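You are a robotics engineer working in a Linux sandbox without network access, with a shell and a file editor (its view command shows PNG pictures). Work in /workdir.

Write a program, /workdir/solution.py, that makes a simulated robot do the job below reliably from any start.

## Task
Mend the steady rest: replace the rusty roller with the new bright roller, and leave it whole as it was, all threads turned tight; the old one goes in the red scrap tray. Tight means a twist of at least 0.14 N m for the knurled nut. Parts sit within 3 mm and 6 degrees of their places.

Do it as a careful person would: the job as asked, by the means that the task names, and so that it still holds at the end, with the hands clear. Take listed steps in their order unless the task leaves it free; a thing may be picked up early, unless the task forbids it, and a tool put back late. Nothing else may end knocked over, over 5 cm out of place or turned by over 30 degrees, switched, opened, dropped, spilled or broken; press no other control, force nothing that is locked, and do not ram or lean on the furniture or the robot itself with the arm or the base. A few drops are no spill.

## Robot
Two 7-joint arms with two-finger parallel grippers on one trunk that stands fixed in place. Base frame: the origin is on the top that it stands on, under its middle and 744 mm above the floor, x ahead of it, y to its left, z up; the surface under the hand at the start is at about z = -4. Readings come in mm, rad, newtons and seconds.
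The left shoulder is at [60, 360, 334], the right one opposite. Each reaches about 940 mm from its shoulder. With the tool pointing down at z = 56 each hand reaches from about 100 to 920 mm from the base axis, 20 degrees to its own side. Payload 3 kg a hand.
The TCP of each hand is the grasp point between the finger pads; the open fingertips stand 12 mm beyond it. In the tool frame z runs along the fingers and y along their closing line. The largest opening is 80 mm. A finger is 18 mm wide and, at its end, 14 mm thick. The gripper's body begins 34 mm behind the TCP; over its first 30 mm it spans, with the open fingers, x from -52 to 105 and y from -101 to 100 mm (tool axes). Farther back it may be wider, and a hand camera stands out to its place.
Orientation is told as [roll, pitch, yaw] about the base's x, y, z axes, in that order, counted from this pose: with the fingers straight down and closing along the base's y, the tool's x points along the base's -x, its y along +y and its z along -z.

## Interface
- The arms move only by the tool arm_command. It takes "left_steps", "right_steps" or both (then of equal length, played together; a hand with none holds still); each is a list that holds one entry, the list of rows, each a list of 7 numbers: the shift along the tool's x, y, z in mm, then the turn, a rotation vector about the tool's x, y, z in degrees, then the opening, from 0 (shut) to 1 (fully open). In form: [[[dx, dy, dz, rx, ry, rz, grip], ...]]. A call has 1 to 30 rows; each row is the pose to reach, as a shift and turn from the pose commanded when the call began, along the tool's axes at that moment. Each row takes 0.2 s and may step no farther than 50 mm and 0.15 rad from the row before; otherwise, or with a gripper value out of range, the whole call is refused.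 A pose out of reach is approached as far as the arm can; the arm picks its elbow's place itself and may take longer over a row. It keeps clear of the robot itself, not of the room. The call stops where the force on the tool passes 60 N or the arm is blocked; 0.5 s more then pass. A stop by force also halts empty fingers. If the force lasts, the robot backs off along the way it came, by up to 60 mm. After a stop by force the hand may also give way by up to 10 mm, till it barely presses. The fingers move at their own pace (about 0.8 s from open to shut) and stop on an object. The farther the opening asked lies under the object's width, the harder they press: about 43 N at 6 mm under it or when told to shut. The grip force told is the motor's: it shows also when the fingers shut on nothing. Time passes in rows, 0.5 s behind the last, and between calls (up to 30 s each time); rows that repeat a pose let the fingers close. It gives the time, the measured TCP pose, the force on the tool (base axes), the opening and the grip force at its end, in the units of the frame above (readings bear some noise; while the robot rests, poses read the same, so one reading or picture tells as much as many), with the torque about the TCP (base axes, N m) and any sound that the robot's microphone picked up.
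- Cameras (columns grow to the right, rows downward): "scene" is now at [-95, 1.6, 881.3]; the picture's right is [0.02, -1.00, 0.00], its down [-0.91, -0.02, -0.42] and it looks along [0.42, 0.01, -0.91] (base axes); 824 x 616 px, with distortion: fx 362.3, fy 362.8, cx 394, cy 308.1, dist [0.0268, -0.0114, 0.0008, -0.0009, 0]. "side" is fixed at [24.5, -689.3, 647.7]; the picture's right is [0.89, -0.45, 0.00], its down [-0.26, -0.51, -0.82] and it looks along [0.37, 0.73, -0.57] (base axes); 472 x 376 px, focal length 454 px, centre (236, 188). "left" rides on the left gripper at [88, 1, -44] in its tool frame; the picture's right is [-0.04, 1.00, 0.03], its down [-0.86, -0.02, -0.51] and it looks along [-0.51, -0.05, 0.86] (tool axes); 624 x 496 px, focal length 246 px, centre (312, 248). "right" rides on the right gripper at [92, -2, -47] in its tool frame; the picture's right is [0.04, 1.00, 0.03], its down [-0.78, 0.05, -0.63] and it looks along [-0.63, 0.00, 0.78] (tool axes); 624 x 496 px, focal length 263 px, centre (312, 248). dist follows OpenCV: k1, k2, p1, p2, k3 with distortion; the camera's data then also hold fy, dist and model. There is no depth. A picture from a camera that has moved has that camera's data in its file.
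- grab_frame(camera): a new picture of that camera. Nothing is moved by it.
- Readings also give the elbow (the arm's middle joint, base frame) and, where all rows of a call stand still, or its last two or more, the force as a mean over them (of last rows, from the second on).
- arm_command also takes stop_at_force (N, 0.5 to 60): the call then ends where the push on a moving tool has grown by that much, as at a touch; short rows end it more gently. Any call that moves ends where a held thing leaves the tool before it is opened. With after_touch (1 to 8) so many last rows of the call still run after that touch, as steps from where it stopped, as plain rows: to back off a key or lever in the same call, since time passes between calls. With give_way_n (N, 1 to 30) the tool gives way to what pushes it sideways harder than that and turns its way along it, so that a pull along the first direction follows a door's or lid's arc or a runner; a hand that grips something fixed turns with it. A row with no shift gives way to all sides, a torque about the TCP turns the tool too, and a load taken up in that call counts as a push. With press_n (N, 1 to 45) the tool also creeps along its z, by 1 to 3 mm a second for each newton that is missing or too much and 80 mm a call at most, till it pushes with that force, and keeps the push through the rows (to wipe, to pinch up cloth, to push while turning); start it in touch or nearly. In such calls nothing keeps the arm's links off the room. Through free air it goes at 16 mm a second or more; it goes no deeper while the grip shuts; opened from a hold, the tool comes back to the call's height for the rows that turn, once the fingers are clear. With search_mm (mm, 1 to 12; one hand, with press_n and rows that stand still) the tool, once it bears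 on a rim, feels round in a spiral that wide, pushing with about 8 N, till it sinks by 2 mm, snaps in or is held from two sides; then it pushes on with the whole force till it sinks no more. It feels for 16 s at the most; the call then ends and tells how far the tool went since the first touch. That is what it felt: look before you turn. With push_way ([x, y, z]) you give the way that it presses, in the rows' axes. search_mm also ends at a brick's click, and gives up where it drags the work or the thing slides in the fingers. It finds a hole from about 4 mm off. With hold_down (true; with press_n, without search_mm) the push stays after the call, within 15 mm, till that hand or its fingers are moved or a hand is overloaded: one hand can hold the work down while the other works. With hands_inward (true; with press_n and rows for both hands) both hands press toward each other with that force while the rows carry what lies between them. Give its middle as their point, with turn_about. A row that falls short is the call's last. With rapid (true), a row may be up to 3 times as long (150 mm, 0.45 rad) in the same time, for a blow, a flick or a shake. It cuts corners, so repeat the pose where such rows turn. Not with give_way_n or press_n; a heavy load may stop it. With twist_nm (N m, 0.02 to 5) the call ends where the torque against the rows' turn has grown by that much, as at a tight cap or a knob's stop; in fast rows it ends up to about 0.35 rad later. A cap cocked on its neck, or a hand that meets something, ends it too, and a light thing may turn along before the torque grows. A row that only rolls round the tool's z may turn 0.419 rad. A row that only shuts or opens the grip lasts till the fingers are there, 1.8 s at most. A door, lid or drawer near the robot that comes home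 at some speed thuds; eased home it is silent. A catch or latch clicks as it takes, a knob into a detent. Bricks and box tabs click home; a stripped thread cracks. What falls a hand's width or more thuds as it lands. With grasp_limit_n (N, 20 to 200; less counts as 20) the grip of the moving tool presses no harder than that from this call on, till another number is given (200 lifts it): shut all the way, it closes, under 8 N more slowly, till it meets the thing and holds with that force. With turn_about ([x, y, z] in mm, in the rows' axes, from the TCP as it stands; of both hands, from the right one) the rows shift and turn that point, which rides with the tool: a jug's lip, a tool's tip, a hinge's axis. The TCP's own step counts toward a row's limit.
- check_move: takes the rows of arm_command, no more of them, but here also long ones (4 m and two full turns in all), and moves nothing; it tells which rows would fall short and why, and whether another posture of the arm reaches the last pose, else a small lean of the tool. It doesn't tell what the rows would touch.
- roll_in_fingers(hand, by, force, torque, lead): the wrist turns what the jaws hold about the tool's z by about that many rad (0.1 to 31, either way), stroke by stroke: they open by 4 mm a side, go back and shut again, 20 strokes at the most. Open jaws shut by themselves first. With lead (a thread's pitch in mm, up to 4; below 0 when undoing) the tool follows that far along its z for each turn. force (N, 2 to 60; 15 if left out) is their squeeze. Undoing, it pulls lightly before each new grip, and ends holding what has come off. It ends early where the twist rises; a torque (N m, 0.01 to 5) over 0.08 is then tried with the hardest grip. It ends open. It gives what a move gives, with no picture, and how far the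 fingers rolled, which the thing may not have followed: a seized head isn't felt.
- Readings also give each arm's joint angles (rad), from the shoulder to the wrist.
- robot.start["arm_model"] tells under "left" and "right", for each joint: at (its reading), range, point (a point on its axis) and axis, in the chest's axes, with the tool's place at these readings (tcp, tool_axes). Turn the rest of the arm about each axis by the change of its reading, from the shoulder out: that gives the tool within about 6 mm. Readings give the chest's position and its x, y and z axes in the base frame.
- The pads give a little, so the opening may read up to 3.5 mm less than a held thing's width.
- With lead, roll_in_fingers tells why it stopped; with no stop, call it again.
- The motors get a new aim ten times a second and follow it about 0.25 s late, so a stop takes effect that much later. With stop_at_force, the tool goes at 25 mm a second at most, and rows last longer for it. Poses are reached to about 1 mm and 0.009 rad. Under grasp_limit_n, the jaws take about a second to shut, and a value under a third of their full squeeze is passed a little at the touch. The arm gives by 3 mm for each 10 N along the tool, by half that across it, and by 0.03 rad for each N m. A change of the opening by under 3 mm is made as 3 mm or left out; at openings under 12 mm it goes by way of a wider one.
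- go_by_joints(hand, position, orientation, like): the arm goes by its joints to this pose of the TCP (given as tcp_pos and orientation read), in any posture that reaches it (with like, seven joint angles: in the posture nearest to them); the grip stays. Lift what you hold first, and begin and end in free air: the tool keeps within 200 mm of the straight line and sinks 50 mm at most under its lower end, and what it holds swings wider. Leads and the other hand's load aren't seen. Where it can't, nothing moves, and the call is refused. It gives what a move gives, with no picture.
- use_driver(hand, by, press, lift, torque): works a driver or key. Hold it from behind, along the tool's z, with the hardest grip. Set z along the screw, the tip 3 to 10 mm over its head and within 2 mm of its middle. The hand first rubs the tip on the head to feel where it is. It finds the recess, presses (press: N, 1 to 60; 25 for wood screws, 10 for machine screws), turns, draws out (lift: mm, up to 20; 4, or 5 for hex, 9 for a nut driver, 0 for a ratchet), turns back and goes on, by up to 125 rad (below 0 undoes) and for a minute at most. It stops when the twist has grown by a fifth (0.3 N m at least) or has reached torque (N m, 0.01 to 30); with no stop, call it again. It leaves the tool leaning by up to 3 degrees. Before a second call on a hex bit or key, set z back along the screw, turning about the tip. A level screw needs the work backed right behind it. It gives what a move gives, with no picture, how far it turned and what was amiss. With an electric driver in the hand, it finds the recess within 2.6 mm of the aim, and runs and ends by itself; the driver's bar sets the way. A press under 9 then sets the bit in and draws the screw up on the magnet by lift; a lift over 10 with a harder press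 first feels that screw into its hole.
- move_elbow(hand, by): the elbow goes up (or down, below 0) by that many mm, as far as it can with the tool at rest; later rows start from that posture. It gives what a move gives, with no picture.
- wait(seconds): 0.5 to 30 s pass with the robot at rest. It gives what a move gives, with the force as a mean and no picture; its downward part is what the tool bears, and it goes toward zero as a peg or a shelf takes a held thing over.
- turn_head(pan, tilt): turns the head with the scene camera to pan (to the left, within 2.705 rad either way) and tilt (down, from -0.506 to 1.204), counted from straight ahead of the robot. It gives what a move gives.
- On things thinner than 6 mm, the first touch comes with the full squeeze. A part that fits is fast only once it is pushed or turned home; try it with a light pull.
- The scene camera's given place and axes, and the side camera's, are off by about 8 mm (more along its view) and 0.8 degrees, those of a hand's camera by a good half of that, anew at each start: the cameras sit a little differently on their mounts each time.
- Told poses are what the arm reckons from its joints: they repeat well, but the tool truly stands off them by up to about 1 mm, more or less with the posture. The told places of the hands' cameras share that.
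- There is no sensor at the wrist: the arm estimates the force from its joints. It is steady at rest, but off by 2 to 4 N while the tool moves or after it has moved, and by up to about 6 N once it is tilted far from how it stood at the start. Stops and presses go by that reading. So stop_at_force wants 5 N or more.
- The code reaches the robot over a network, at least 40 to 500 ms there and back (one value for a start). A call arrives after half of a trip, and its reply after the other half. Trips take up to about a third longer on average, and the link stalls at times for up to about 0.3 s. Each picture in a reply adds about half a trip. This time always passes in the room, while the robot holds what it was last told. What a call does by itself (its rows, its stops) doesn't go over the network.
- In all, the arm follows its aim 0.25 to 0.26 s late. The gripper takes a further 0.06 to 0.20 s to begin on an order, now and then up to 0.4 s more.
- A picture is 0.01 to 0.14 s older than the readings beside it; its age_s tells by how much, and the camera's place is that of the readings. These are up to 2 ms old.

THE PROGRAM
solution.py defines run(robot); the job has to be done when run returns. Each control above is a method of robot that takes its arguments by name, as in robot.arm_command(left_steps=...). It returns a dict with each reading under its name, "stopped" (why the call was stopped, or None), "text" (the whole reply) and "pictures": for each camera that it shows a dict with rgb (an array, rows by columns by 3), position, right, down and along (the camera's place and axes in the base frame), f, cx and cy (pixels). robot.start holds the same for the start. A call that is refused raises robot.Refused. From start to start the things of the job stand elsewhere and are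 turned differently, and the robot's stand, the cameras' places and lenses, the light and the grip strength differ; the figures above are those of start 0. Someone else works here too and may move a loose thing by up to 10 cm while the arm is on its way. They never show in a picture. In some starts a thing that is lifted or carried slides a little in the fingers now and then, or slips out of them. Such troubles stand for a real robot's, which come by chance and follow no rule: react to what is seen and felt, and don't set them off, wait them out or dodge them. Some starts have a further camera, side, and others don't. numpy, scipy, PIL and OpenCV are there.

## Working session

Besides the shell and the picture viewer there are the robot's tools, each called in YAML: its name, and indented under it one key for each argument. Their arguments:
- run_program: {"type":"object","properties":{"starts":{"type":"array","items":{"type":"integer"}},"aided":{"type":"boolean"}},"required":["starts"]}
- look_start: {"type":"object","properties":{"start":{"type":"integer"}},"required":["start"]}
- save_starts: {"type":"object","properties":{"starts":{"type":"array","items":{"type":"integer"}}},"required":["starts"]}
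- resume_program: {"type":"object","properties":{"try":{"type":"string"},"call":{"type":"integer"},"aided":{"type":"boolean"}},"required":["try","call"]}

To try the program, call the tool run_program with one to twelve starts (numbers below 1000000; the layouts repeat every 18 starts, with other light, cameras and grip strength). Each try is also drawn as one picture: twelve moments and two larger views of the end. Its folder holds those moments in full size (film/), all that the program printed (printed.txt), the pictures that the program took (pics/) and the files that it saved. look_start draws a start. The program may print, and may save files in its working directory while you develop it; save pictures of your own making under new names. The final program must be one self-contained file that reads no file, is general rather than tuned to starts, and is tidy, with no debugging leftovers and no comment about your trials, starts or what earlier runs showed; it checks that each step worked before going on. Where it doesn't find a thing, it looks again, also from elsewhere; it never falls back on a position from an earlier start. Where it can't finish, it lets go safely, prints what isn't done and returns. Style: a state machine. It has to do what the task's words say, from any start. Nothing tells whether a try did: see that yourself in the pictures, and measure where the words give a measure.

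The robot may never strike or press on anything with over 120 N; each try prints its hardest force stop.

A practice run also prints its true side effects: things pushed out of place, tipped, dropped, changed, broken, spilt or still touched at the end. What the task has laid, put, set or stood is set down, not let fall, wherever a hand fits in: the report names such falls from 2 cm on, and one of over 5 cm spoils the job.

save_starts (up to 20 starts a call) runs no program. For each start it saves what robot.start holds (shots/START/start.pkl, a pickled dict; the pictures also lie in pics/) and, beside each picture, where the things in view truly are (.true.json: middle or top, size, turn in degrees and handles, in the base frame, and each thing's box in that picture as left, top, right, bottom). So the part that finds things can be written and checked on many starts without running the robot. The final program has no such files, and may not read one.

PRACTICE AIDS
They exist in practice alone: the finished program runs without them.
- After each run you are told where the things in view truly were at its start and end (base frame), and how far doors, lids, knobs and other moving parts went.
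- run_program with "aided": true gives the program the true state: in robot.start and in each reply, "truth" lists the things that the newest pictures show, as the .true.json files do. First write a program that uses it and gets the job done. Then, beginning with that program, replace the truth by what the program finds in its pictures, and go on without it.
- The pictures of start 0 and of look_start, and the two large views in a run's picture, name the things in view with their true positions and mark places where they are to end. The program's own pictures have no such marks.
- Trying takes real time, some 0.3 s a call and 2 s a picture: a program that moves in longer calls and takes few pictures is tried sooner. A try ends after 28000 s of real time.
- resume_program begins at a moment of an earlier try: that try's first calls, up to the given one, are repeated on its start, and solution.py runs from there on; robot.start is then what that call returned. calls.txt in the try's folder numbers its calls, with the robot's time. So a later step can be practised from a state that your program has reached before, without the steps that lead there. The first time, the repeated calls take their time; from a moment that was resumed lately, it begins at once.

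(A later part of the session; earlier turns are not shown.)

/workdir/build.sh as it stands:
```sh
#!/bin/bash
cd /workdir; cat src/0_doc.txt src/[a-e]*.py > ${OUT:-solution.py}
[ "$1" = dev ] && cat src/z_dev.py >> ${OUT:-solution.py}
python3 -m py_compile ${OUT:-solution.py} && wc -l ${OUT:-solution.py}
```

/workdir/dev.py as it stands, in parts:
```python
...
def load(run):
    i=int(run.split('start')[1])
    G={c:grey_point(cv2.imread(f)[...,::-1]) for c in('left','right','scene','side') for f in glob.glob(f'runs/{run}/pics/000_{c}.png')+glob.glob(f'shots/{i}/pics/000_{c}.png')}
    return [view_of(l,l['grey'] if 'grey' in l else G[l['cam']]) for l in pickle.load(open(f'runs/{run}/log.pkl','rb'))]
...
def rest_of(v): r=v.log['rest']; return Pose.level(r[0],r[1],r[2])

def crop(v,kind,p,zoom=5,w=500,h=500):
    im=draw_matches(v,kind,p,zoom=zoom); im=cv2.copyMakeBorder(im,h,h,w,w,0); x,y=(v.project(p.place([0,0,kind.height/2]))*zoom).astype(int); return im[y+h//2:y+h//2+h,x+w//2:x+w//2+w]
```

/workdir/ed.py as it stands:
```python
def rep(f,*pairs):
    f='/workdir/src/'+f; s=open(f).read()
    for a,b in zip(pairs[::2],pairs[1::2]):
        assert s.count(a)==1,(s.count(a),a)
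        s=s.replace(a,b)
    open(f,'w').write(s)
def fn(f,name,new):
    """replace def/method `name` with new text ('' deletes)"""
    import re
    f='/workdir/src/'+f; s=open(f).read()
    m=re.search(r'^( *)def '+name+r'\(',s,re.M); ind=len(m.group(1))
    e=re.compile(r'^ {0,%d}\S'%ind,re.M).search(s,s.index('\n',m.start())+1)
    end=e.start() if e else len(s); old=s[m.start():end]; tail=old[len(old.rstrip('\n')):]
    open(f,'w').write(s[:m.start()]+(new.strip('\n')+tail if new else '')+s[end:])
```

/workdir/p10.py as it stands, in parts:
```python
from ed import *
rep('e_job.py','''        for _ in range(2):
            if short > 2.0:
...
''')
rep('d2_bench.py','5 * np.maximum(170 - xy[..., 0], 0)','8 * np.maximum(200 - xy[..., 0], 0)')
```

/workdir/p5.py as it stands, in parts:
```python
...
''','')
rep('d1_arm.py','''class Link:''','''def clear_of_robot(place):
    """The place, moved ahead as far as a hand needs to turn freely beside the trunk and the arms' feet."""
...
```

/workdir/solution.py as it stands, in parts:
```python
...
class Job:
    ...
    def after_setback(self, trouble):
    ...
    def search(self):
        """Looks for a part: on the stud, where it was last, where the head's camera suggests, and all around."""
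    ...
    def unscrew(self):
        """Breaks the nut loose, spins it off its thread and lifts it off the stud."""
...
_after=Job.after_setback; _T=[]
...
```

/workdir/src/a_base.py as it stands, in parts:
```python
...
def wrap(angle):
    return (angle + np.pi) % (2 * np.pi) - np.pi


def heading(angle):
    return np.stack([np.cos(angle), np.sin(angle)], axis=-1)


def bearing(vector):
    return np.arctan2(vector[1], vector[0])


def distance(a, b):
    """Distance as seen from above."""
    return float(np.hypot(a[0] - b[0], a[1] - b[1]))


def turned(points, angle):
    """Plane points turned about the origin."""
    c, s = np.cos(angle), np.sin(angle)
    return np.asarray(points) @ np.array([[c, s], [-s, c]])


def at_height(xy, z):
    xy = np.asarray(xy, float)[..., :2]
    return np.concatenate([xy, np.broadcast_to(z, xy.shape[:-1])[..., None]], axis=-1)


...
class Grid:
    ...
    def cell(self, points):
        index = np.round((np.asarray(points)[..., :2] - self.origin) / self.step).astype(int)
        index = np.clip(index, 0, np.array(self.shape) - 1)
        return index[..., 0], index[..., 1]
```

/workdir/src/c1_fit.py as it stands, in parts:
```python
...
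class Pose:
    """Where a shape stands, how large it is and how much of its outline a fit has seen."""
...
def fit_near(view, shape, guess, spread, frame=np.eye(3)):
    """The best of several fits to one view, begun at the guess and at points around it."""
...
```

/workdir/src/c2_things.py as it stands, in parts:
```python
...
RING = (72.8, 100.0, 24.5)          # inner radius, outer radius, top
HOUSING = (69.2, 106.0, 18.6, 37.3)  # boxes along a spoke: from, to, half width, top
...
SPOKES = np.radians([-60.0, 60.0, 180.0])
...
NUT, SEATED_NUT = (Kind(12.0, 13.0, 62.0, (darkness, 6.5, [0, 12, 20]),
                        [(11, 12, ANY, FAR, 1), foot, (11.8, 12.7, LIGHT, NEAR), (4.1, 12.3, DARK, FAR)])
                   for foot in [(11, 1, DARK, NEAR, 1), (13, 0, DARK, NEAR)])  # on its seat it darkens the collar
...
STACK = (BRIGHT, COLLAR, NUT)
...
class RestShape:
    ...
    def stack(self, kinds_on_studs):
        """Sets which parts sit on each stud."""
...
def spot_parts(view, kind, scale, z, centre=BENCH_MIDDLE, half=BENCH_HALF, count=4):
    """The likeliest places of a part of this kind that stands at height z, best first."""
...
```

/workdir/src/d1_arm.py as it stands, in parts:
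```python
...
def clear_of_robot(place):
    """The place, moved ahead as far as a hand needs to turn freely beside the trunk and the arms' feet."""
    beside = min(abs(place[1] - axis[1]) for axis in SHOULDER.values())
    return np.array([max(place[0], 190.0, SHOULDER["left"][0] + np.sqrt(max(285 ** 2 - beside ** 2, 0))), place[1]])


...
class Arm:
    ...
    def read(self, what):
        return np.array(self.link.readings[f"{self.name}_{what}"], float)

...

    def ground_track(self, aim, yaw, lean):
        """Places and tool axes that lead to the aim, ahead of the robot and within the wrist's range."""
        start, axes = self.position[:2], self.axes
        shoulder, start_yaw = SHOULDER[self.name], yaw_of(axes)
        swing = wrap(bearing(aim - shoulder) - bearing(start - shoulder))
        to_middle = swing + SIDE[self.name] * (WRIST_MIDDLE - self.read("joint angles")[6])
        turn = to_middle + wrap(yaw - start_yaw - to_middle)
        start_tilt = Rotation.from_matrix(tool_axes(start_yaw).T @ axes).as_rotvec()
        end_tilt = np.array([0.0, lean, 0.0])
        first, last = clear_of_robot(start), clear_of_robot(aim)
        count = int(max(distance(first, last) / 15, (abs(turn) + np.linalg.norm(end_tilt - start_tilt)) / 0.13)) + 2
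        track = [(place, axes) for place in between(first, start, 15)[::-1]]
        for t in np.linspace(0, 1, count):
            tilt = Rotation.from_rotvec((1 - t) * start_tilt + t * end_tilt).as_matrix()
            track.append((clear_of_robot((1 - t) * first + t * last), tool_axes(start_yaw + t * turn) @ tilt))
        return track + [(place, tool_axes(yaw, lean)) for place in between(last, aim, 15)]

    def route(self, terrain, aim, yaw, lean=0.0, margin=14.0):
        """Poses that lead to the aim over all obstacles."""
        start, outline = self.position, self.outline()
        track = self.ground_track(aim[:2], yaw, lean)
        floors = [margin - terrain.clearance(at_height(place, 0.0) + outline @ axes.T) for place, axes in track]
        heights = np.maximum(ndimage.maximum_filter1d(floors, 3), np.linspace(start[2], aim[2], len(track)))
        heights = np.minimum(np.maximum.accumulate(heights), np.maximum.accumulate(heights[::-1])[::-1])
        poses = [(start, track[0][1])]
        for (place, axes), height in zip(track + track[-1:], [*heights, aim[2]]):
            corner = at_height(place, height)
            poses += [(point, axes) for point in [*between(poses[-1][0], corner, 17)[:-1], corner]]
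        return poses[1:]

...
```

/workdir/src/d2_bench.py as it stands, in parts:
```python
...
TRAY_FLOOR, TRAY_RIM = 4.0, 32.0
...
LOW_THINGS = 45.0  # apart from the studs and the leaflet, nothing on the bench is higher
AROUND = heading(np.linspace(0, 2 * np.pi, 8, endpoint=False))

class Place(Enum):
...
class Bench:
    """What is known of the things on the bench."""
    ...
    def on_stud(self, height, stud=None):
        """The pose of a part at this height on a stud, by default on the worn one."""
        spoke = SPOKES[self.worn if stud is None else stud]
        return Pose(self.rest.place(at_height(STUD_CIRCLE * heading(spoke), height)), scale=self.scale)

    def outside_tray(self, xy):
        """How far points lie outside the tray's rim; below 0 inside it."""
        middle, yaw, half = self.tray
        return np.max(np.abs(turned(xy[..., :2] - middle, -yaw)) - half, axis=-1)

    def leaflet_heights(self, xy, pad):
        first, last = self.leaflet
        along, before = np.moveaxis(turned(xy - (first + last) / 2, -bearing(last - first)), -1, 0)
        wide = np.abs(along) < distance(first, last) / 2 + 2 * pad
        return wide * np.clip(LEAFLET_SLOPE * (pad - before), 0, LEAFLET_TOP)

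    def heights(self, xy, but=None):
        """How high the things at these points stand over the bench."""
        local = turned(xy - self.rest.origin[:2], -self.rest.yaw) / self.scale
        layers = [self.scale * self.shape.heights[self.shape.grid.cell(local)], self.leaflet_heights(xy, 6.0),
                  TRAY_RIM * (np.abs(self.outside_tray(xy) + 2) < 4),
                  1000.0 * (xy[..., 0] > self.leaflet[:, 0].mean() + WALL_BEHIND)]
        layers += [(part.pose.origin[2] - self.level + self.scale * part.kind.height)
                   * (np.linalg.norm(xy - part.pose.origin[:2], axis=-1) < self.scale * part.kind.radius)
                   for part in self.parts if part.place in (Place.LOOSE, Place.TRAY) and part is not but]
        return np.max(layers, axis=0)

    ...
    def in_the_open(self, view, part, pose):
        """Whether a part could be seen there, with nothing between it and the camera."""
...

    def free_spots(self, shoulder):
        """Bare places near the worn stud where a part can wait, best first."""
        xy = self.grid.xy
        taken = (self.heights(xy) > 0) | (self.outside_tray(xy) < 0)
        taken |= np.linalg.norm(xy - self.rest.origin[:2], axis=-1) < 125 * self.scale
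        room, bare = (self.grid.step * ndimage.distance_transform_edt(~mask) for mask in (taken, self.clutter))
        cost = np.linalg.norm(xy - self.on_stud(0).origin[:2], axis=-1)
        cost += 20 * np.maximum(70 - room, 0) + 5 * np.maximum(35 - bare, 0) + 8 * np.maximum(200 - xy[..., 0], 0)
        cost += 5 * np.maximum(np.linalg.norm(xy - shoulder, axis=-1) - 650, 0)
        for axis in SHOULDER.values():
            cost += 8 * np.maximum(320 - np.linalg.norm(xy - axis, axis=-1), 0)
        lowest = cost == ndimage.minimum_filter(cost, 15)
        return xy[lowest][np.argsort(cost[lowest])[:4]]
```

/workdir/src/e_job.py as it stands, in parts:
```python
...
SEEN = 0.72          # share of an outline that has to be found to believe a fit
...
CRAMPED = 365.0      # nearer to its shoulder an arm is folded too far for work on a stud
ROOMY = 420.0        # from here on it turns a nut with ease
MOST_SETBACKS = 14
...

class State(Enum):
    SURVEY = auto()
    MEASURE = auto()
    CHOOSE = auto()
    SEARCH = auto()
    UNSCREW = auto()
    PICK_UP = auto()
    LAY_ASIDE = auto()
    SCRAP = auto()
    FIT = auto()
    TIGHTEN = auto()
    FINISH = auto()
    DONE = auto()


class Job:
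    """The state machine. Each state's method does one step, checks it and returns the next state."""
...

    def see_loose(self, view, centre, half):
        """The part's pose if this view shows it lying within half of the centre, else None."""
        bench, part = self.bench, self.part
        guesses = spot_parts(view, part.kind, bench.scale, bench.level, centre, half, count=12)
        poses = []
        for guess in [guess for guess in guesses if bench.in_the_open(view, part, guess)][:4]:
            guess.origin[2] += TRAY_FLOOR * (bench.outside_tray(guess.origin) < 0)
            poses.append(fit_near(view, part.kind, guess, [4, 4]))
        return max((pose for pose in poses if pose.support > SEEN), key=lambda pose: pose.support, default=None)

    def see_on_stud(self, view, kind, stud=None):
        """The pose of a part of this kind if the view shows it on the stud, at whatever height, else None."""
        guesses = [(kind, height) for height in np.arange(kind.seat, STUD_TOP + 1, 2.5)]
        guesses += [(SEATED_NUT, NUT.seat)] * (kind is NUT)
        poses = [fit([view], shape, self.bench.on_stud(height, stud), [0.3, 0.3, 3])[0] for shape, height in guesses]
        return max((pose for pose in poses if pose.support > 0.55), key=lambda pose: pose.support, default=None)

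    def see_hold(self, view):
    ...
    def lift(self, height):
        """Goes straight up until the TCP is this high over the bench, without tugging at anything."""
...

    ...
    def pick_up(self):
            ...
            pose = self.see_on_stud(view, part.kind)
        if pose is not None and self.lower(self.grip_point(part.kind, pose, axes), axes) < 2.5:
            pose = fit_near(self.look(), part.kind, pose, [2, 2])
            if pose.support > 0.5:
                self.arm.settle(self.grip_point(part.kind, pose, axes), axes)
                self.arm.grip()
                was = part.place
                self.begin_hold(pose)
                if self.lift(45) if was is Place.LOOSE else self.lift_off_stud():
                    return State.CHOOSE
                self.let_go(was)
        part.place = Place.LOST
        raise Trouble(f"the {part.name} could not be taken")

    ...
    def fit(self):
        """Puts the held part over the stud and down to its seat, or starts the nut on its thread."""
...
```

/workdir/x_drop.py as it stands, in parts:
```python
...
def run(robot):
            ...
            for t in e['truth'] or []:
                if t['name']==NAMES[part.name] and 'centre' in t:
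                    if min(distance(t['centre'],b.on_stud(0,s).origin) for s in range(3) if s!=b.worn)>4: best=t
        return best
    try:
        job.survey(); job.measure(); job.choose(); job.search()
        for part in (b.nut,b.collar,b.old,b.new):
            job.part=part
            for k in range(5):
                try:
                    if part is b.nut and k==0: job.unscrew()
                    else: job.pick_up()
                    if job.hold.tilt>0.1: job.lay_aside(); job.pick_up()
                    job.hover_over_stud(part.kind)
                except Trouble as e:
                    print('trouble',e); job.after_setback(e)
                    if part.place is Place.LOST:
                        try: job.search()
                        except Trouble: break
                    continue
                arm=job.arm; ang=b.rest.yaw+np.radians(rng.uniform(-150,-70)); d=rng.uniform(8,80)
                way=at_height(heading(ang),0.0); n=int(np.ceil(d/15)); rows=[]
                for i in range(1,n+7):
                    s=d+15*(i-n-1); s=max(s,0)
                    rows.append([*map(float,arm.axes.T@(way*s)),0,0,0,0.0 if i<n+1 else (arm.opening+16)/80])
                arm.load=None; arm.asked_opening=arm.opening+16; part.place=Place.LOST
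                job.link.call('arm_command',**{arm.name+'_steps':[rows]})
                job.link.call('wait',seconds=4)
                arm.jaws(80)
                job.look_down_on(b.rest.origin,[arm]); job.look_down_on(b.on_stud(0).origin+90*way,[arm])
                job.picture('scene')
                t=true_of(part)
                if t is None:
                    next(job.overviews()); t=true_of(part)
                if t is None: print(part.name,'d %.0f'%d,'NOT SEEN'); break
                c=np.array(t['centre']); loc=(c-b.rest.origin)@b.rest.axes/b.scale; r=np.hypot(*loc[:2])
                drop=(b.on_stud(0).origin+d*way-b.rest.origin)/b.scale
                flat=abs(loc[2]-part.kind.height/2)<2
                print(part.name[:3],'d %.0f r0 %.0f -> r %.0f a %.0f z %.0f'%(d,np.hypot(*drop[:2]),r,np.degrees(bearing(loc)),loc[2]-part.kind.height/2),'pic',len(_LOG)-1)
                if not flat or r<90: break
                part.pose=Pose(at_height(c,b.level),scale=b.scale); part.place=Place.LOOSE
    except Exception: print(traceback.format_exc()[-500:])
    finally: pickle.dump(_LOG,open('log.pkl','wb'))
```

run_program:
  starts: [53,8,41,6]
  aided: true

```text
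start 53: the program ran to its end; ended at 117 s after 66 calls; force stops 0; side effects: the hand isn't clear of sr nut2; picture: runs/027_start53/film.png
truly, at the start (base frame, mm): bright roller middle [212.0, 158.0, 43.0], turned -104.0 degrees; thrust collar middle [212.0, 158.0, 58.0], turned -104.0 degrees; bright roller middle [310.0, 418.0, 7.0], turned 131.0 degrees; thrust collar middle [275.0, 97.0, 58.0], turned -104.0 degrees; bright roller middle [296.0, 183.0, 43.0], turned -104.0 degrees; thrust collar middle [296.0, 183.0, 58.0], turned -104.0 degrees; knurled nut middle [212.0, 158.0, 71.0], turned -104.0 degrees; knurled nut middle [275.0, 97.0, 71.0], turned -104.0 degrees; knurled nut middle [296.0, 183.0, 71.0], turned -104.0 degrees; rusty roller middle [275.0, 97.0, 43.0], turned -104.0 degrees; red scrap tray top [239.0, -108.0, 1.0], turned -87.0 degrees; leaflet middle [532.0, 120.0, 130.0], turned -83.0 degrees; steady rest middle [258.0, 147.0, 36.0], turned -104.0 degrees; red scrap tray middle [239.0, -108.0, 12.0], turned -87.0 degrees; marker pen middle [500.0, 658.0, 6.0], turned -23.0 degrees; oilstone middle [649.0, -273.0, 8.0], turned -100.0 degrees
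truly, at the end (base frame, mm): bright roller middle [212.0, 158.0, 43.0], turned -104.0 degrees; thrust collar middle [212.0, 158.0, 58.0], turned -104.0 degrees; bright roller middle [310.0, 418.0, 7.0], turned 131.0 degrees; thrust collar middle [275.0, 97.0, 58.0], turned -104.0 degrees; bright roller middle [296.0, 183.0, 43.0], turned -103.0 degrees; thrust collar middle [296.0, 183.0, 58.0], turned -103.0 degrees; knurled nut middle [212.0, 158.0, 71.0], turned -104.0 degrees; knurled nut middle [275.0, 97.0, 71.0], turned -104.0 degrees; knurled nut middle [296.0, 183.0, 71.0], turned -103.0 degrees; rusty roller middle [275.0, 97.0, 43.0], turned -104.0 degrees; red scrap tray top [239.0, -108.0, 1.0], turned -87.0 degrees; steady rest middle [258.0, 147.0, 36.0], turned -104.0 degrees; leaflet middle [532.0, 120.0, 130.0], turned -83.0 degrees; red scrap tray middle [239.0, -108.0, 12.0], turned -87.0 degrees; marker pen middle [500.0, 658.0, 6.0], turned -23.0 degrees
low 0.9614729323898104
6 [-0.2 -0.2  0.7] [  1.   -1.8 -14.4] [ 0.01 -0.03  0.01] 24.8 [ 0. -0.  1.] [0. 0.] 0.89
20 [ 1.4  1.  23.7] [-1.4  0.4 -0.3] [0.01 0.14 0.14] 0.0 [-0. -2.  3.] [0.04 0.  ] 0.53
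45 [ 0.4  0.6 45.1] [-0.6  1.4  0. ] [-0.14  0.12 -0.04] 0.0 [-1.  6. 49.] [ 0.04 -0.02] 0.17
low -0.41271924097598855
6 [ 0.3 -0.6 -0. ] [  1.9   2.1 -14.4] [ 0.2  -0.05  0.01] 42.7 [-0.  1. -1.] [-0.01  0.  ] 0.76
20 [-0.  -0.1 23.9] [-0.8 -0.3 -0.5] [ 0.14 -0.28 -0.07] 24.8 [ 1.  5. 12.] [ 0.06 -0.  ] 0.29
45 [-0.7 -0.2 35. ] [  2.1   9.5 -23.2] [ 0.25 -0.31 -0.01] 24.5 [-2. -1. 24.] [0.01 0.02] 0.15

start 8: the program ran to its end; ended at 139 s after 66 calls; force stops 0; side effects: the hand isn't clear of sr collar2; picture: runs/027_start8/film.png
truly, at the start (base frame, mm): bright roller middle [298.0, -60.0, 41.0], turned -82.0 degrees; thrust collar middle [298.0, -60.0, 55.0], turned -82.0 degrees; bright roller middle [242.0, 254.0, 9.0], turned -112.0 degrees; thrust collar middle [371.0, -89.0, 55.0], turned -82.0 degrees; bright roller middle [359.0, -11.0, 41.0], turned -82.0 degrees; thrust collar middle [359.0, -11.0, 55.0], turned -82.0 degrees; knurled nut middle [298.0, -60.0, 66.0], turned -82.0 degrees; knurled nut middle [371.0, -89.0, 66.0], turned -82.0 degrees; knurled nut middle [359.0, -11.0, 66.0], turned -82.0 degrees; rusty roller middle [371.0, -89.0, 41.0], turned -82.0 degrees; red scrap tray top [275.0, -334.0, 4.0], turned -97.0 degrees; leaflet middle [596.0, -71.0, 130.0], turned -90.0 degrees; red scrap tray middle [275.0, -334.0, 16.0], turned -97.0 degrees; oilstone middle [661.0, -539.0, 10.0], turned -118.0 degrees; steady rest middle [340.0, -54.0, 35.0], turned -82.0 degrees; marker pen middle [640.0, 379.0, 9.0], turned -13.0 degrees
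truly, at the end (base frame, mm): bright roller middle [304.0, -52.0, 41.0], turned -81.0 degrees; thrust collar middle [304.0, -52.0, 55.0], turned -81.0 degrees; bright roller middle [242.0, 254.0, 9.0], turned -112.0 degrees; thrust collar middle [376.0, -81.0, 55.0], turned -82.0 degrees; bright roller middle [365.0, -4.0, 41.0], turned -86.0 degrees; thrust collar middle [365.0, -4.0, 55.0], turned -83.0 degrees; knurled nut middle [304.0, -52.0, 66.0], turned -82.0 degrees; knurled nut middle [376.0, -81.0, 66.0], turned -82.0 degrees; knurled nut middle [365.0, -4.0, 66.0], turned -78.0 degrees; rusty roller middle [376.0, -81.0, 41.0], turned -82.0 degrees; red scrap tray top [275.0, -334.0, 4.0], turned -97.0 degrees; steady rest middle [346.0, -46.0, 35.0], turned -82.0 degrees; leaflet middle [596.0, -71.0, 130.0], turned -90.0 degrees; red scrap tray middle [275.0, -334.0, 16.0], turned -97.0 degrees
low -0.07426765932687829
6 [-1.2 -0.4 -0.1] [ -1.6  -1.8 -20.3] [ 0.2   0.1  -0.01] 21.7 [-0. -0.  0.] [-0.01  0.  ] 0.89
20 [ 2.   1.8 27.9] [-0.6  1.2 -0.7] [ 0.01 -0.03 -0.09] 0.0 [-0. -2.  1.] [ 0.   -0.03] 0.51
45 [-0.1  0.1 45.3] [-1.9  0.  -1.2] [ 0.2  -0.23 -0.02] 0.0 [-3. -4. 30.] [0.02 0.06] 0.17
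low 0.4222097872305284
6 [-0.3 -0.5  0.6] [  0.6  -2.3 -15.9] [ 0.16 -0.05 -0.03] 37.7 [-0. -0.  0.] [-0.01  0.01] 0.84
20 [ 3.1  4.1 31. ] [ 0.8  1.2 -6. ] [ 0.14 -0.17  0.05] 21.5 [ 1. -2. 15.] [-0.02  0.08] 0.38
45 [-0.7 -1.2 35.6] [ -1.2  -1.3 -42.5] [ 0.02 -0.22 -0.11] 21.5 [-1.  1. 37.] [-0.03  0.04] 0.22

start 41: the program ran to its end; ended at 138 s after 65 calls; force stops 2, the hardest at 60 N; side effects: the hand isn't clear of sr nut2; picture: runs/027_start41/film.png
truly, at the start (base frame, mm): bright roller middle [283.0, 55.0, 41.0], turned -86.0 degrees; thrust collar middle [283.0, 55.0, 56.0], turned -86.0 degrees; bright roller middle [307.0, 334.0, 5.0], turned -64.0 degrees; thrust collar middle [361.0, 17.0, 56.0], turned -86.0 degrees; bright roller middle [355.0, 104.0, 41.0], turned -86.0 degrees; thrust collar middle [355.0, 104.0, 56.0], turned -86.0 degrees; knurled nut middle [283.0, 55.0, 69.0], turned -86.0 degrees; knurled nut middle [361.0, 17.0, 69.0], turned -86.0 degrees; knurled nut middle [355.0, 104.0, 69.0], turned -86.0 degrees; rusty roller middle [361.0, 17.0, 41.0], turned -86.0 degrees; red scrap tray top [287.0, -189.0, -1.0], turned -85.0 degrees; leaflet middle [616.0, 17.0, 136.0], turned -93.0 degrees; marker pen middle [662.0, 561.0, 4.0], turned -114.0 degrees; oilstone middle [632.0, -455.0, 7.0], turned -60.0 degrees; red scrap tray middle [287.0, -189.0, 10.0], turned -85.0 degrees; steady rest middle [330.0, 58.0, 34.0], turned -86.0 degrees
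truly, at the end (base frame, mm): bright roller middle [283.0, 55.0, 41.0], turned -86.0 degrees; thrust collar middle [283.0, 55.0, 56.0], turned -86.0 degrees; bright roller middle [307.0, 334.0, 5.0], turned -64.0 degrees; thrust collar middle [361.0, 17.0, 56.0], turned -86.0 degrees; bright roller middle [355.0, 104.0, 41.0], turned -83.0 degrees; thrust collar middle [355.0, 104.0, 56.0], turned -86.0 degrees; knurled nut middle [283.0, 55.0, 69.0], turned -86.0 degrees; knurled nut middle [361.0, 17.0, 69.0], turned -86.0 degrees; knurled nut middle [355.0, 104.0, 69.0], turned -86.0 degrees; rusty roller middle [361.0, 17.0, 41.0], turned -86.0 degrees; red scrap tray top [287.0, -189.0, -1.0], turned -85.0 degrees; steady rest middle [330.0, 58.0, 34.0], turned -86.0 degrees; leaflet middle [616.0, 17.0, 136.0], turned -93.0 degrees; red scrap tray middle [287.0, -189.0, 10.0], turned -85.0 degrees
low -0.540397067508863
6 [-0.4 -0.3 -0.5] [  3.6   4.6 -18.4] [ 0.04 -0.02  0.  ] 24.8 [-0. -0.  0.] [0. 0.] 0.89
20 [ 1.1  1.8 23.9] [ 0.7  3.4 -1.4] [ 0.05  0.03 -0.05] 0.0 [-2. -3.  5.] [0.05 0.01] 0.62
45 [-0.4  0.3 45. ] [ 0.5  1.8 -1.2] [ 0.27  0.01 -0.12] 0.0 [ 1. -6. 25.] [-0.    0.11] 0.29
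low 0.009144391146840292
6 [-0.3 -0.8  0.4] [  1.   -2.4 -15.2] [ 0.02  0.   -0.02] 42.5 [ 0. -1.  1.] [0.02 0.01] 0.75
20 [ 2.4  0.1 16.8] [ 1.5 -7.2  1.4] [ 0.03 -0.04 -0.07] 28.8 [ 3. -1. 12.] [-0.06  0.01] 0.28
45 [ 2.2  0.3 17.7] [-1.5 -7.9 -4.8] [ 0.08  0.02 -0.18] 28.8 [ 7. -5. 32.] [0.11 0.28] 0.57

start 6: the program ran to its end; ended at 111 s after 62 calls; force stops 1, the hardest at 64 N; side effects: none; picture: runs/027_start6/film.png
truly, at the start (base frame, mm): bright roller middle [236.0, 95.0, 39.0], turned -90.0 degrees; thrust collar middle [236.0, 95.0, 54.0], turned -90.0 degrees; bright roller middle [239.0, 341.0, 4.0], turned -62.0 degrees; thrust collar middle [309.0, 53.0, 54.0], turned -90.0 degrees; bright roller middle [309.0, 136.0, 39.0], turned -90.0 degrees; thrust collar middle [309.0, 136.0, 54.0], turned -90.0 degrees; knurled nut middle [236.0, 95.0, 66.0], turned -90.0 degrees; knurled nut middle [309.0, 53.0, 66.0], turned -90.0 degrees; knurled nut middle [309.0, 136.0, 66.0], turned -90.0 degrees; rusty roller middle [309.0, 53.0, 39.0], turned -90.0 degrees; red scrap tray top [254.0, -186.0, 0.0], turned -90.0 degrees; leaflet middle [561.0, 15.0, 122.0], turned -87.0 degrees; marker pen middle [608.0, 556.0, 4.0], turned -46.0 degrees; steady rest middle [282.0, 95.0, 33.0], turned -90.0 degrees; red scrap tray middle [254.0, -186.0, 11.0], turned -90.0 degrees
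truly, at the end (base frame, mm): bright roller middle [236.0, 95.0, 39.0], turned -90.0 degrees; thrust collar middle [236.0, 95.0, 54.0], turned -90.0 degrees; bright roller middle [239.0, 341.0, 4.0], turned -62.0 degrees; thrust collar middle [309.0, 54.0, 54.0], turned -90.0 degrees; bright roller middle [308.0, 138.0, 39.0], turned -89.0 degrees; thrust collar middle [308.0, 138.0, 54.0], turned -87.0 degrees; knurled nut middle [236.0, 96.0, 66.0], turned -90.0 degrees; knurled nut middle [309.0, 54.0, 66.0], turned -90.0 degrees; knurled nut middle [308.0, 137.0, 66.0], turned -90.0 degrees; rusty roller middle [309.0, 54.0, 39.0], turned -90.0 degrees; red scrap tray top [254.0, -186.0, 0.0], turned -90.0 degrees; steady rest middle [281.0, 96.0, 33.0], turned -90.0 degrees; leaflet middle [561.0, 15.0, 122.0], turned -87.0 degrees; red scrap tray middle [254.0, -186.0, 11.0], turned -90.0 degrees
low -0.061888812292735906
6 [ 0.1 -0.4 -0.3] [  1.4  -2.2 -17.6] [ 0.09 -0.02 -0.01] 23.5 [-0. -0.  0.] [-0. -0.] 0.75
20 [-0.7  2.2 22.9] [-0.4  2.1 -0.4] [-0.37 -0.24 -0.1 ] 0.0 [-0. -3. 10.] [0.   0.07] 0.41
45 [ 0.4 -0.1 45.2] [-0.7  1.5 -1. ] [-0.25 -0.19 -0.16] 0.0 [-4. -1. 29.] [0.01 0.06] 0.15
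low 0.019724364944075035
6 [ 0.2 -0.3  0.3] [  2.2   4.5 -12.6] [ 0.07 -0.05 -0.01] 40.5 [-0. -1.  2.] [0.02 0.01] 0.69
20 [ 0.3 -0.9 23.9] [ 0.4 -1.  -1.4] [-0.03  0.08 -0.14] 23.5 [-2. -2. 20.] [0.   0.01] 0.31
45 [ 0.1  0.2 45.6] [ 0.4  1.  -0.8] [ 0.1   0.02 -0.03] 0.0 [-2. -1. 23.] [0.02 0.02] 0.23
```

```bash
cd /workdir; cat > p11.py <<'E'
from ed import *
rep('d2_bench.py',
'''    def heights(self, xy, but=None):
        """How high the things at these points stand over the bench."""
        local = turned(xy - self.rest.origin[:2], -self.rest.yaw) / self.scale
        layers = [self.scale * self.shape.heights[self.shape.grid.cell(local)], self.leaflet_heights(xy, 6.0),
''',
'''    def rest_cell(self, xy):
        return self.shape.grid.cell(turned(xy[..., :2] - self.rest.origin[:2], -self.rest.yaw) / self.scale)

    def floor(self, xy):
        """The z at which a part comes to lie at this place: on the bench, in the tray or on the steady rest."""
        in_tray = self.outside_tray(xy) < 0
        return self.level + (TRAY_FLOOR if in_tray else self.scale * self.shape.frame[self.rest_cell(xy)])

    def gate(self, place, other):
        """Where a part on its way between two places leaves or enters the steady rest, if the first lies over it.

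        That is straight outward, so that the part is carried over a housing rather than over the ring's hollow.
        """
        middle, radius = self.rest.origin[:2], GATE * self.scale
        outward = bearing(place - middle)
        crosses = distance(place, middle) < radius - 15 < distance(other, middle)
        same_side = abs(wrap(bearing(other - middle) - outward)) < 1.7
        return middle + radius * heading(outward) if crosses and same_side else place

    def heights(self, xy, but=None):
        """How high the things at these points stand over the bench."""
        layers = [self.scale * self.shape.heights[self.rest_cell(xy)], self.leaflet_heights(xy, 6.0),
''',
'''AROUND =''','''GATE = 165.0       # this far from the steady rest's middle a carried part is past its knobs
AROUND =''',
'''        cost = np.linalg.norm(xy - self.on_stud(0).origin[:2], axis=-1)
''','''        cost = np.linalg.norm(xy - self.rest.place(at_height(GATE * heading(SPOKES[self.worn]), 0.0))[:2], axis=-1)
''')
rep('d1_arm.py',
'def ground_track(self, aim, yaw, lean):','def ground_track(self, terrain, aim, yaw, lean):',
'''        first, last = clear_of_robot(start), clear_of_robot(aim)
''','''        first, last = (clear_of_robot(terrain.gate(place, other) if self.load else place)
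                       for place, other in ((start, aim), (aim, start)))
''',
'self.ground_track(aim[:2], yaw, lean)','self.ground_track(terrain, aim[:2], yaw, lean)')
fn('e_job.py','see_loose','''
    def see_loose(self, view, centre, half):
        """The part's pose if this view shows it lying within half of the centre, else None."""
        bench, part = self.bench, self.part
        for z in bench.level + bench.scale * np.array([0.0, HOUSING[3], RING[2]]):
            guesses = [Pose(at_height(guess.origin, bench.floor(guess.origin)), scale=bench.scale)
                       for guess in spot_parts(view, part.kind, bench.scale, z, centre, half, count=12)]
            guesses = [guess for guess in guesses
                       if abs(guess.origin[2] - z) < 7 and bench.in_the_open(view, part, guess)]
            pose = best_seen(fit_near(view, part.kind, guess, [4, 4]) for guess in guesses[:4])
            if pose is not None:
                return pose
        return None
''')
rep('e_job.py','''        poses = [fit([view], shape, self.bench.on_stud(height, stud), [0.3, 0.3, 3])[0] for shape, height in guesses]
        return max((pose for pose in poses if pose.support > 0.55), key=lambda pose: pose.support, default=None)
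''','''        poses = [fit([view], shape, self.bench.on_stud(height, stud), [0.3, 0.3, 3])[0] for shape, height in guesses]
        return best_seen(poses, 0.55)
''','''class State(Enum):''','''def best_seen(poses, least=SEEN):
    return max((pose for pose in poses if pose.support > least), key=lambda pose: pose.support, default=None)


class State(Enum):''',
'ROOMY = 420.0 ','ROOMY = 400.0 ',
'if self.lift(45) if was is Place.LOOSE else','if self.lift(pose.origin[2] - bench.level + 45) if was is Place.LOOSE else')
E
python3 p11.py && ./build.sh dev && cat > dj.py <<'E'
from dev import *
exec(compile(open('src/e_job.py').read(),'src/e_job.py','exec'))
def job_for(v,name):
    j=Job.__new__(Job); j.bench=b=Bench(); b.rest=rest_of(v); b.tray=v.log['tray']; b.leaflet=v.log['leaflet']; b.worn=0
    b.shape.stack([(),STACK,STACK]); j.part=[p for p in b.parts if p.name[:3]==name[:3]][0]; j.part.place=Place.LOST
    return j
def loc(j,p):
    if p is None: return 'None'
    l=(p.origin-j.bench.rest.origin)@j.bench.rest.axes/j.bench.scale
    return 'r%.0f a%.0f z%.0f s%.2f t%.0f'%(np.hypot(*l[:2]),np.degrees(bearing(l)),l[2],p.support,np.degrees(p.tilt))
E
cat > t_T.py <<'E'
from dj import *
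import re,sys
for run in sorted(glob.glob('runs/%s_*'%sys.argv[1])):
    V=load(run[5:])
    for l in open(run+'/printed.txt'):
        m=re.match(r'(\w+) d .*-> (.*) pic (\d+)',l)
        if not m: continue
        i=int(m.group(3)); vs=[v for v in V[i-3:i+1] if v.cam!='scene'][-2:]
        t=time.time()
        print(run[5:],m.group(1),m.group(2),'|',[loc(job_for(v,m.group(1)),job_for(v,m.group(1)).see_loose(v,v.tool[0],160)) for v in vs],'%.1fs'%(time.time()-t))
E
python3 t_T.py 026
```

```text
1583 solution.py
026_start1 nut r 95 a -69 z 37 | ['r94 a-69 z37 s0.88 t0', 'r95 a-69 z37 s0.87 t0'] 0.9s
026_start1 col r 91 a -96 z 27 | ['r90 a-96 z24 s1.00 t0', 'r89 a-95 z24 s1.00 t0'] 0.1s
026_start1 rus r 124 a -101 z 11 | ['None', 'None'] 0.1s
026_start1 new r 48 a -60 z 34 | ['None', 'None'] 0.8s
026_start10 nut r 119 a -76 z 1 | ['r119 a-75 z0 s0.78 t0', 'r118 a-75 z0 s0.88 t0'] 0.4s
026_start12 nut r 99 a -69 z 37 | ['r99 a-70 z37 s0.88 t0', 'r99 a-70 z37 s0.84 t0'] 0.8s
026_start12 col r 63 a -114 z 9 | ['None', 'None'] 0.3s
026_start12 rus r 190 a -92 z 0 | ['None', 'r190 a-92 z0 s0.98 t0'] 0.1s
026_start12 rus r 83 a -99 z 26 | ['r84 a-99 z24 s0.99 t0', 'r83 a-99 z24 s0.99 t0'] 0.1s
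026_start12 new r 26 a -116 z 0 | ['r26 a-117 z0 s1.00 t0', 'r26 a-116 z0 s1.00 t0'] 0.5s
026_start14 nut r 60 a -96 z 0 | ['r60 a-95 z0 s0.87 t0', 'None'] 0.5s
026_start14 col r 81 a -99 z 26 | ['r81 a-99 z25 s1.00 t0', 'r79 a-99 z25 s0.86 t0'] 0.2s
026_start14 rus r 51 a -144 z 12 | ['None', 'None'] 0.1s
026_start14 new r 62 a -105 z 21 | ['None', 'None'] 1.1s
026_start4 nut r 55 a -159 z 6 | ['None', 'None'] 1.0s
026_start4 col r 142 a -129 z 1 | ['r143 a-129 z0 s0.91 t0', 'r143 a-129 z0 s0.79 t0'] 0.2s
026_start4 col r 56 a -109 z 10 | ['None', 'None'] 0.3s
026_start4 rus r 38 a -115 z 11 | ['None', 'None'] 0.1s
026_start4 new r 171 a -83 z 1 | ['None', 'r171 a-83 z0 s1.00 t0'] 0.6s
026_start4 new r 101 a -70 z 38 | ['r100 a-70 z37 s1.00 t0', 'r101 a-70 z37 s1.00 t0'] 0.5s
```

```bash
cd /workdir && nproc && cat > t_fp.py <<'E'
from dj import *
import sys
from multiprocessing import Pool
def one(run):
    cv2.setNumThreads(1)
    V=load(run[5:]); out=[]; n=0
    for i,v in enumerate(V):
        if v.cam=='scene' or v.log['tray'] is None or v.log['mount'] is None or v.tool[0][2]<70: continue
        if distance(v.tool[0],v.log['rest'][0])>260 or i%3: continue
        for name in ('nut','col','rus','new'):
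            j=job_for(v,name); b=j.bench; n+=1
            for z in b.level+b.scale*np.array([HOUSING[3],RING[2]]):
                gs=[Pose(at_height(g.origin,b.floor(g.origin)),scale=b.scale) for g in spot_parts(v,j.part.kind,b.scale,z,b.rest.origin,160,count=12)]
                gs=[g for g in gs if abs(g.origin[2]-z)<7 and b.in_the_open(v,j.part,g)]
                for g in gs[:4]:
                    p=fit_near(v,j.part.kind,g,[4,4])
                    if p.support>0.6: out.append(f'{run[5:]} {i} {name} {loc(j,p)}')
    return n,out
with Pool(4) as P:
    for n,o in P.map(one,sorted(glob.glob('runs/025_*'))): print(n,*o,sep='\n  ')
E
OMP_NUM_THREADS=1 timeout 570 python3 t_fp.py
```

```text
2
24
28
40
  025_start38 15 nut r93 a60 z37 s0.71 t0
28
24
40
36
24
20
20
40
32
  025_start71 42 nut r94 a63 z37 s0.64 t0
```

```bash
cd /workdir && cat > t_v.py <<'E'
from dj import *
ims=[]
for run,i,r,a in (('025_start38',15,93,60),('025_start71',42,94,63)):
    v=load(run)[i]; j=job_for(v,'nut'); b=j.bench
    p=fit_near(v,NUT,Pose(b.rest.place(at_height(r*heading(np.radians(a)),37.3)),scale=b.scale),[4,4]); print(p.support,b.in_the_open(v,j.part,p))
    ims.append(crop(v,NUT,p))
cv2.imwrite('my/m.png',np.hstack(ims)[...,::-1])
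E
python3 t_v.py
```

```text
0.7101449275362319 True
0.6857142857142857 True
```

View /workdir/my/m.png

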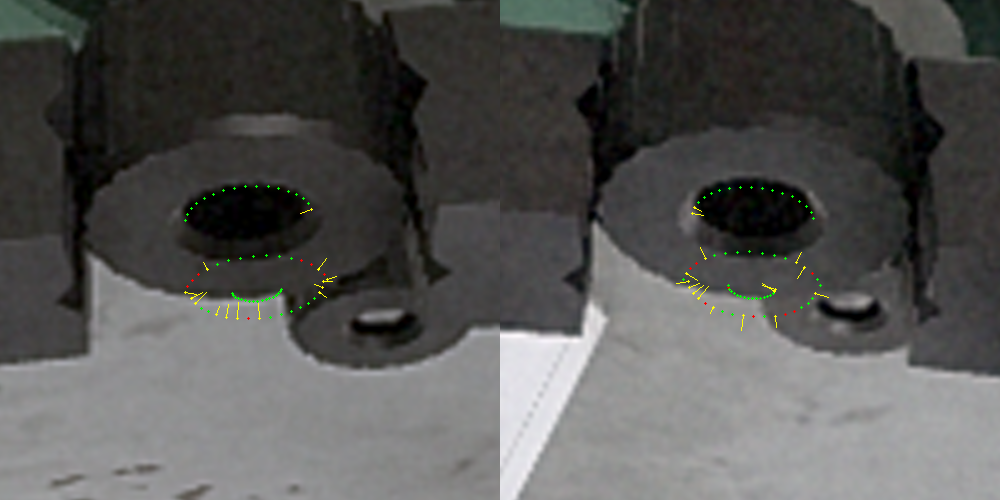

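```bash
cd /workdir && python3 - <<'E'
s=open('x_drop.py').read()
s=s.replace("ang=b.rest.yaw+np.radians(rng.uniform(-150,-70)); d=rng.uniform(8,80)","ang=b.rest.yaw+SPOKES[b.worn]; d=rng.uniform(0,100)")
s=s.replace("flat=abs(loc[2]-part.kind.height/2)<2","flat=abs(c[2]-b.floor(c)-b.scale*part.kind.height/2)<3 or distance(c,b.on_stud(0).origin)<3")
s=s.replace("""                if not flat or r<90: break
                part.pose=Pose(at_height(c,b.level),scale=b.scale); part.place=Place.LOOSE
""","""                if not flat: break
                part.pose=Pose(at_height(c+[5,-20,0],b.level),scale=b.scale)
                try: job.search()
                except Trouble: print('not found'); break
""")
s=s.replace("print('trouble',e); job.after_setback(e)","print('trouble',e); _after(job,e)\n                    if isinstance(e,OutOfReach): break")
s=s.replace("for k in range(5):","for k in range(4):")
s=s.replace("if part is b.nut and k==0: job.unscrew()","if part is b.nut and part.place is Place.STUD: job.unscrew()")
open('x_drop.py','w').write(s)
E
./build.sh dev && cat x_drop.py >> solution.py
```

```text
1583 solution.py
```

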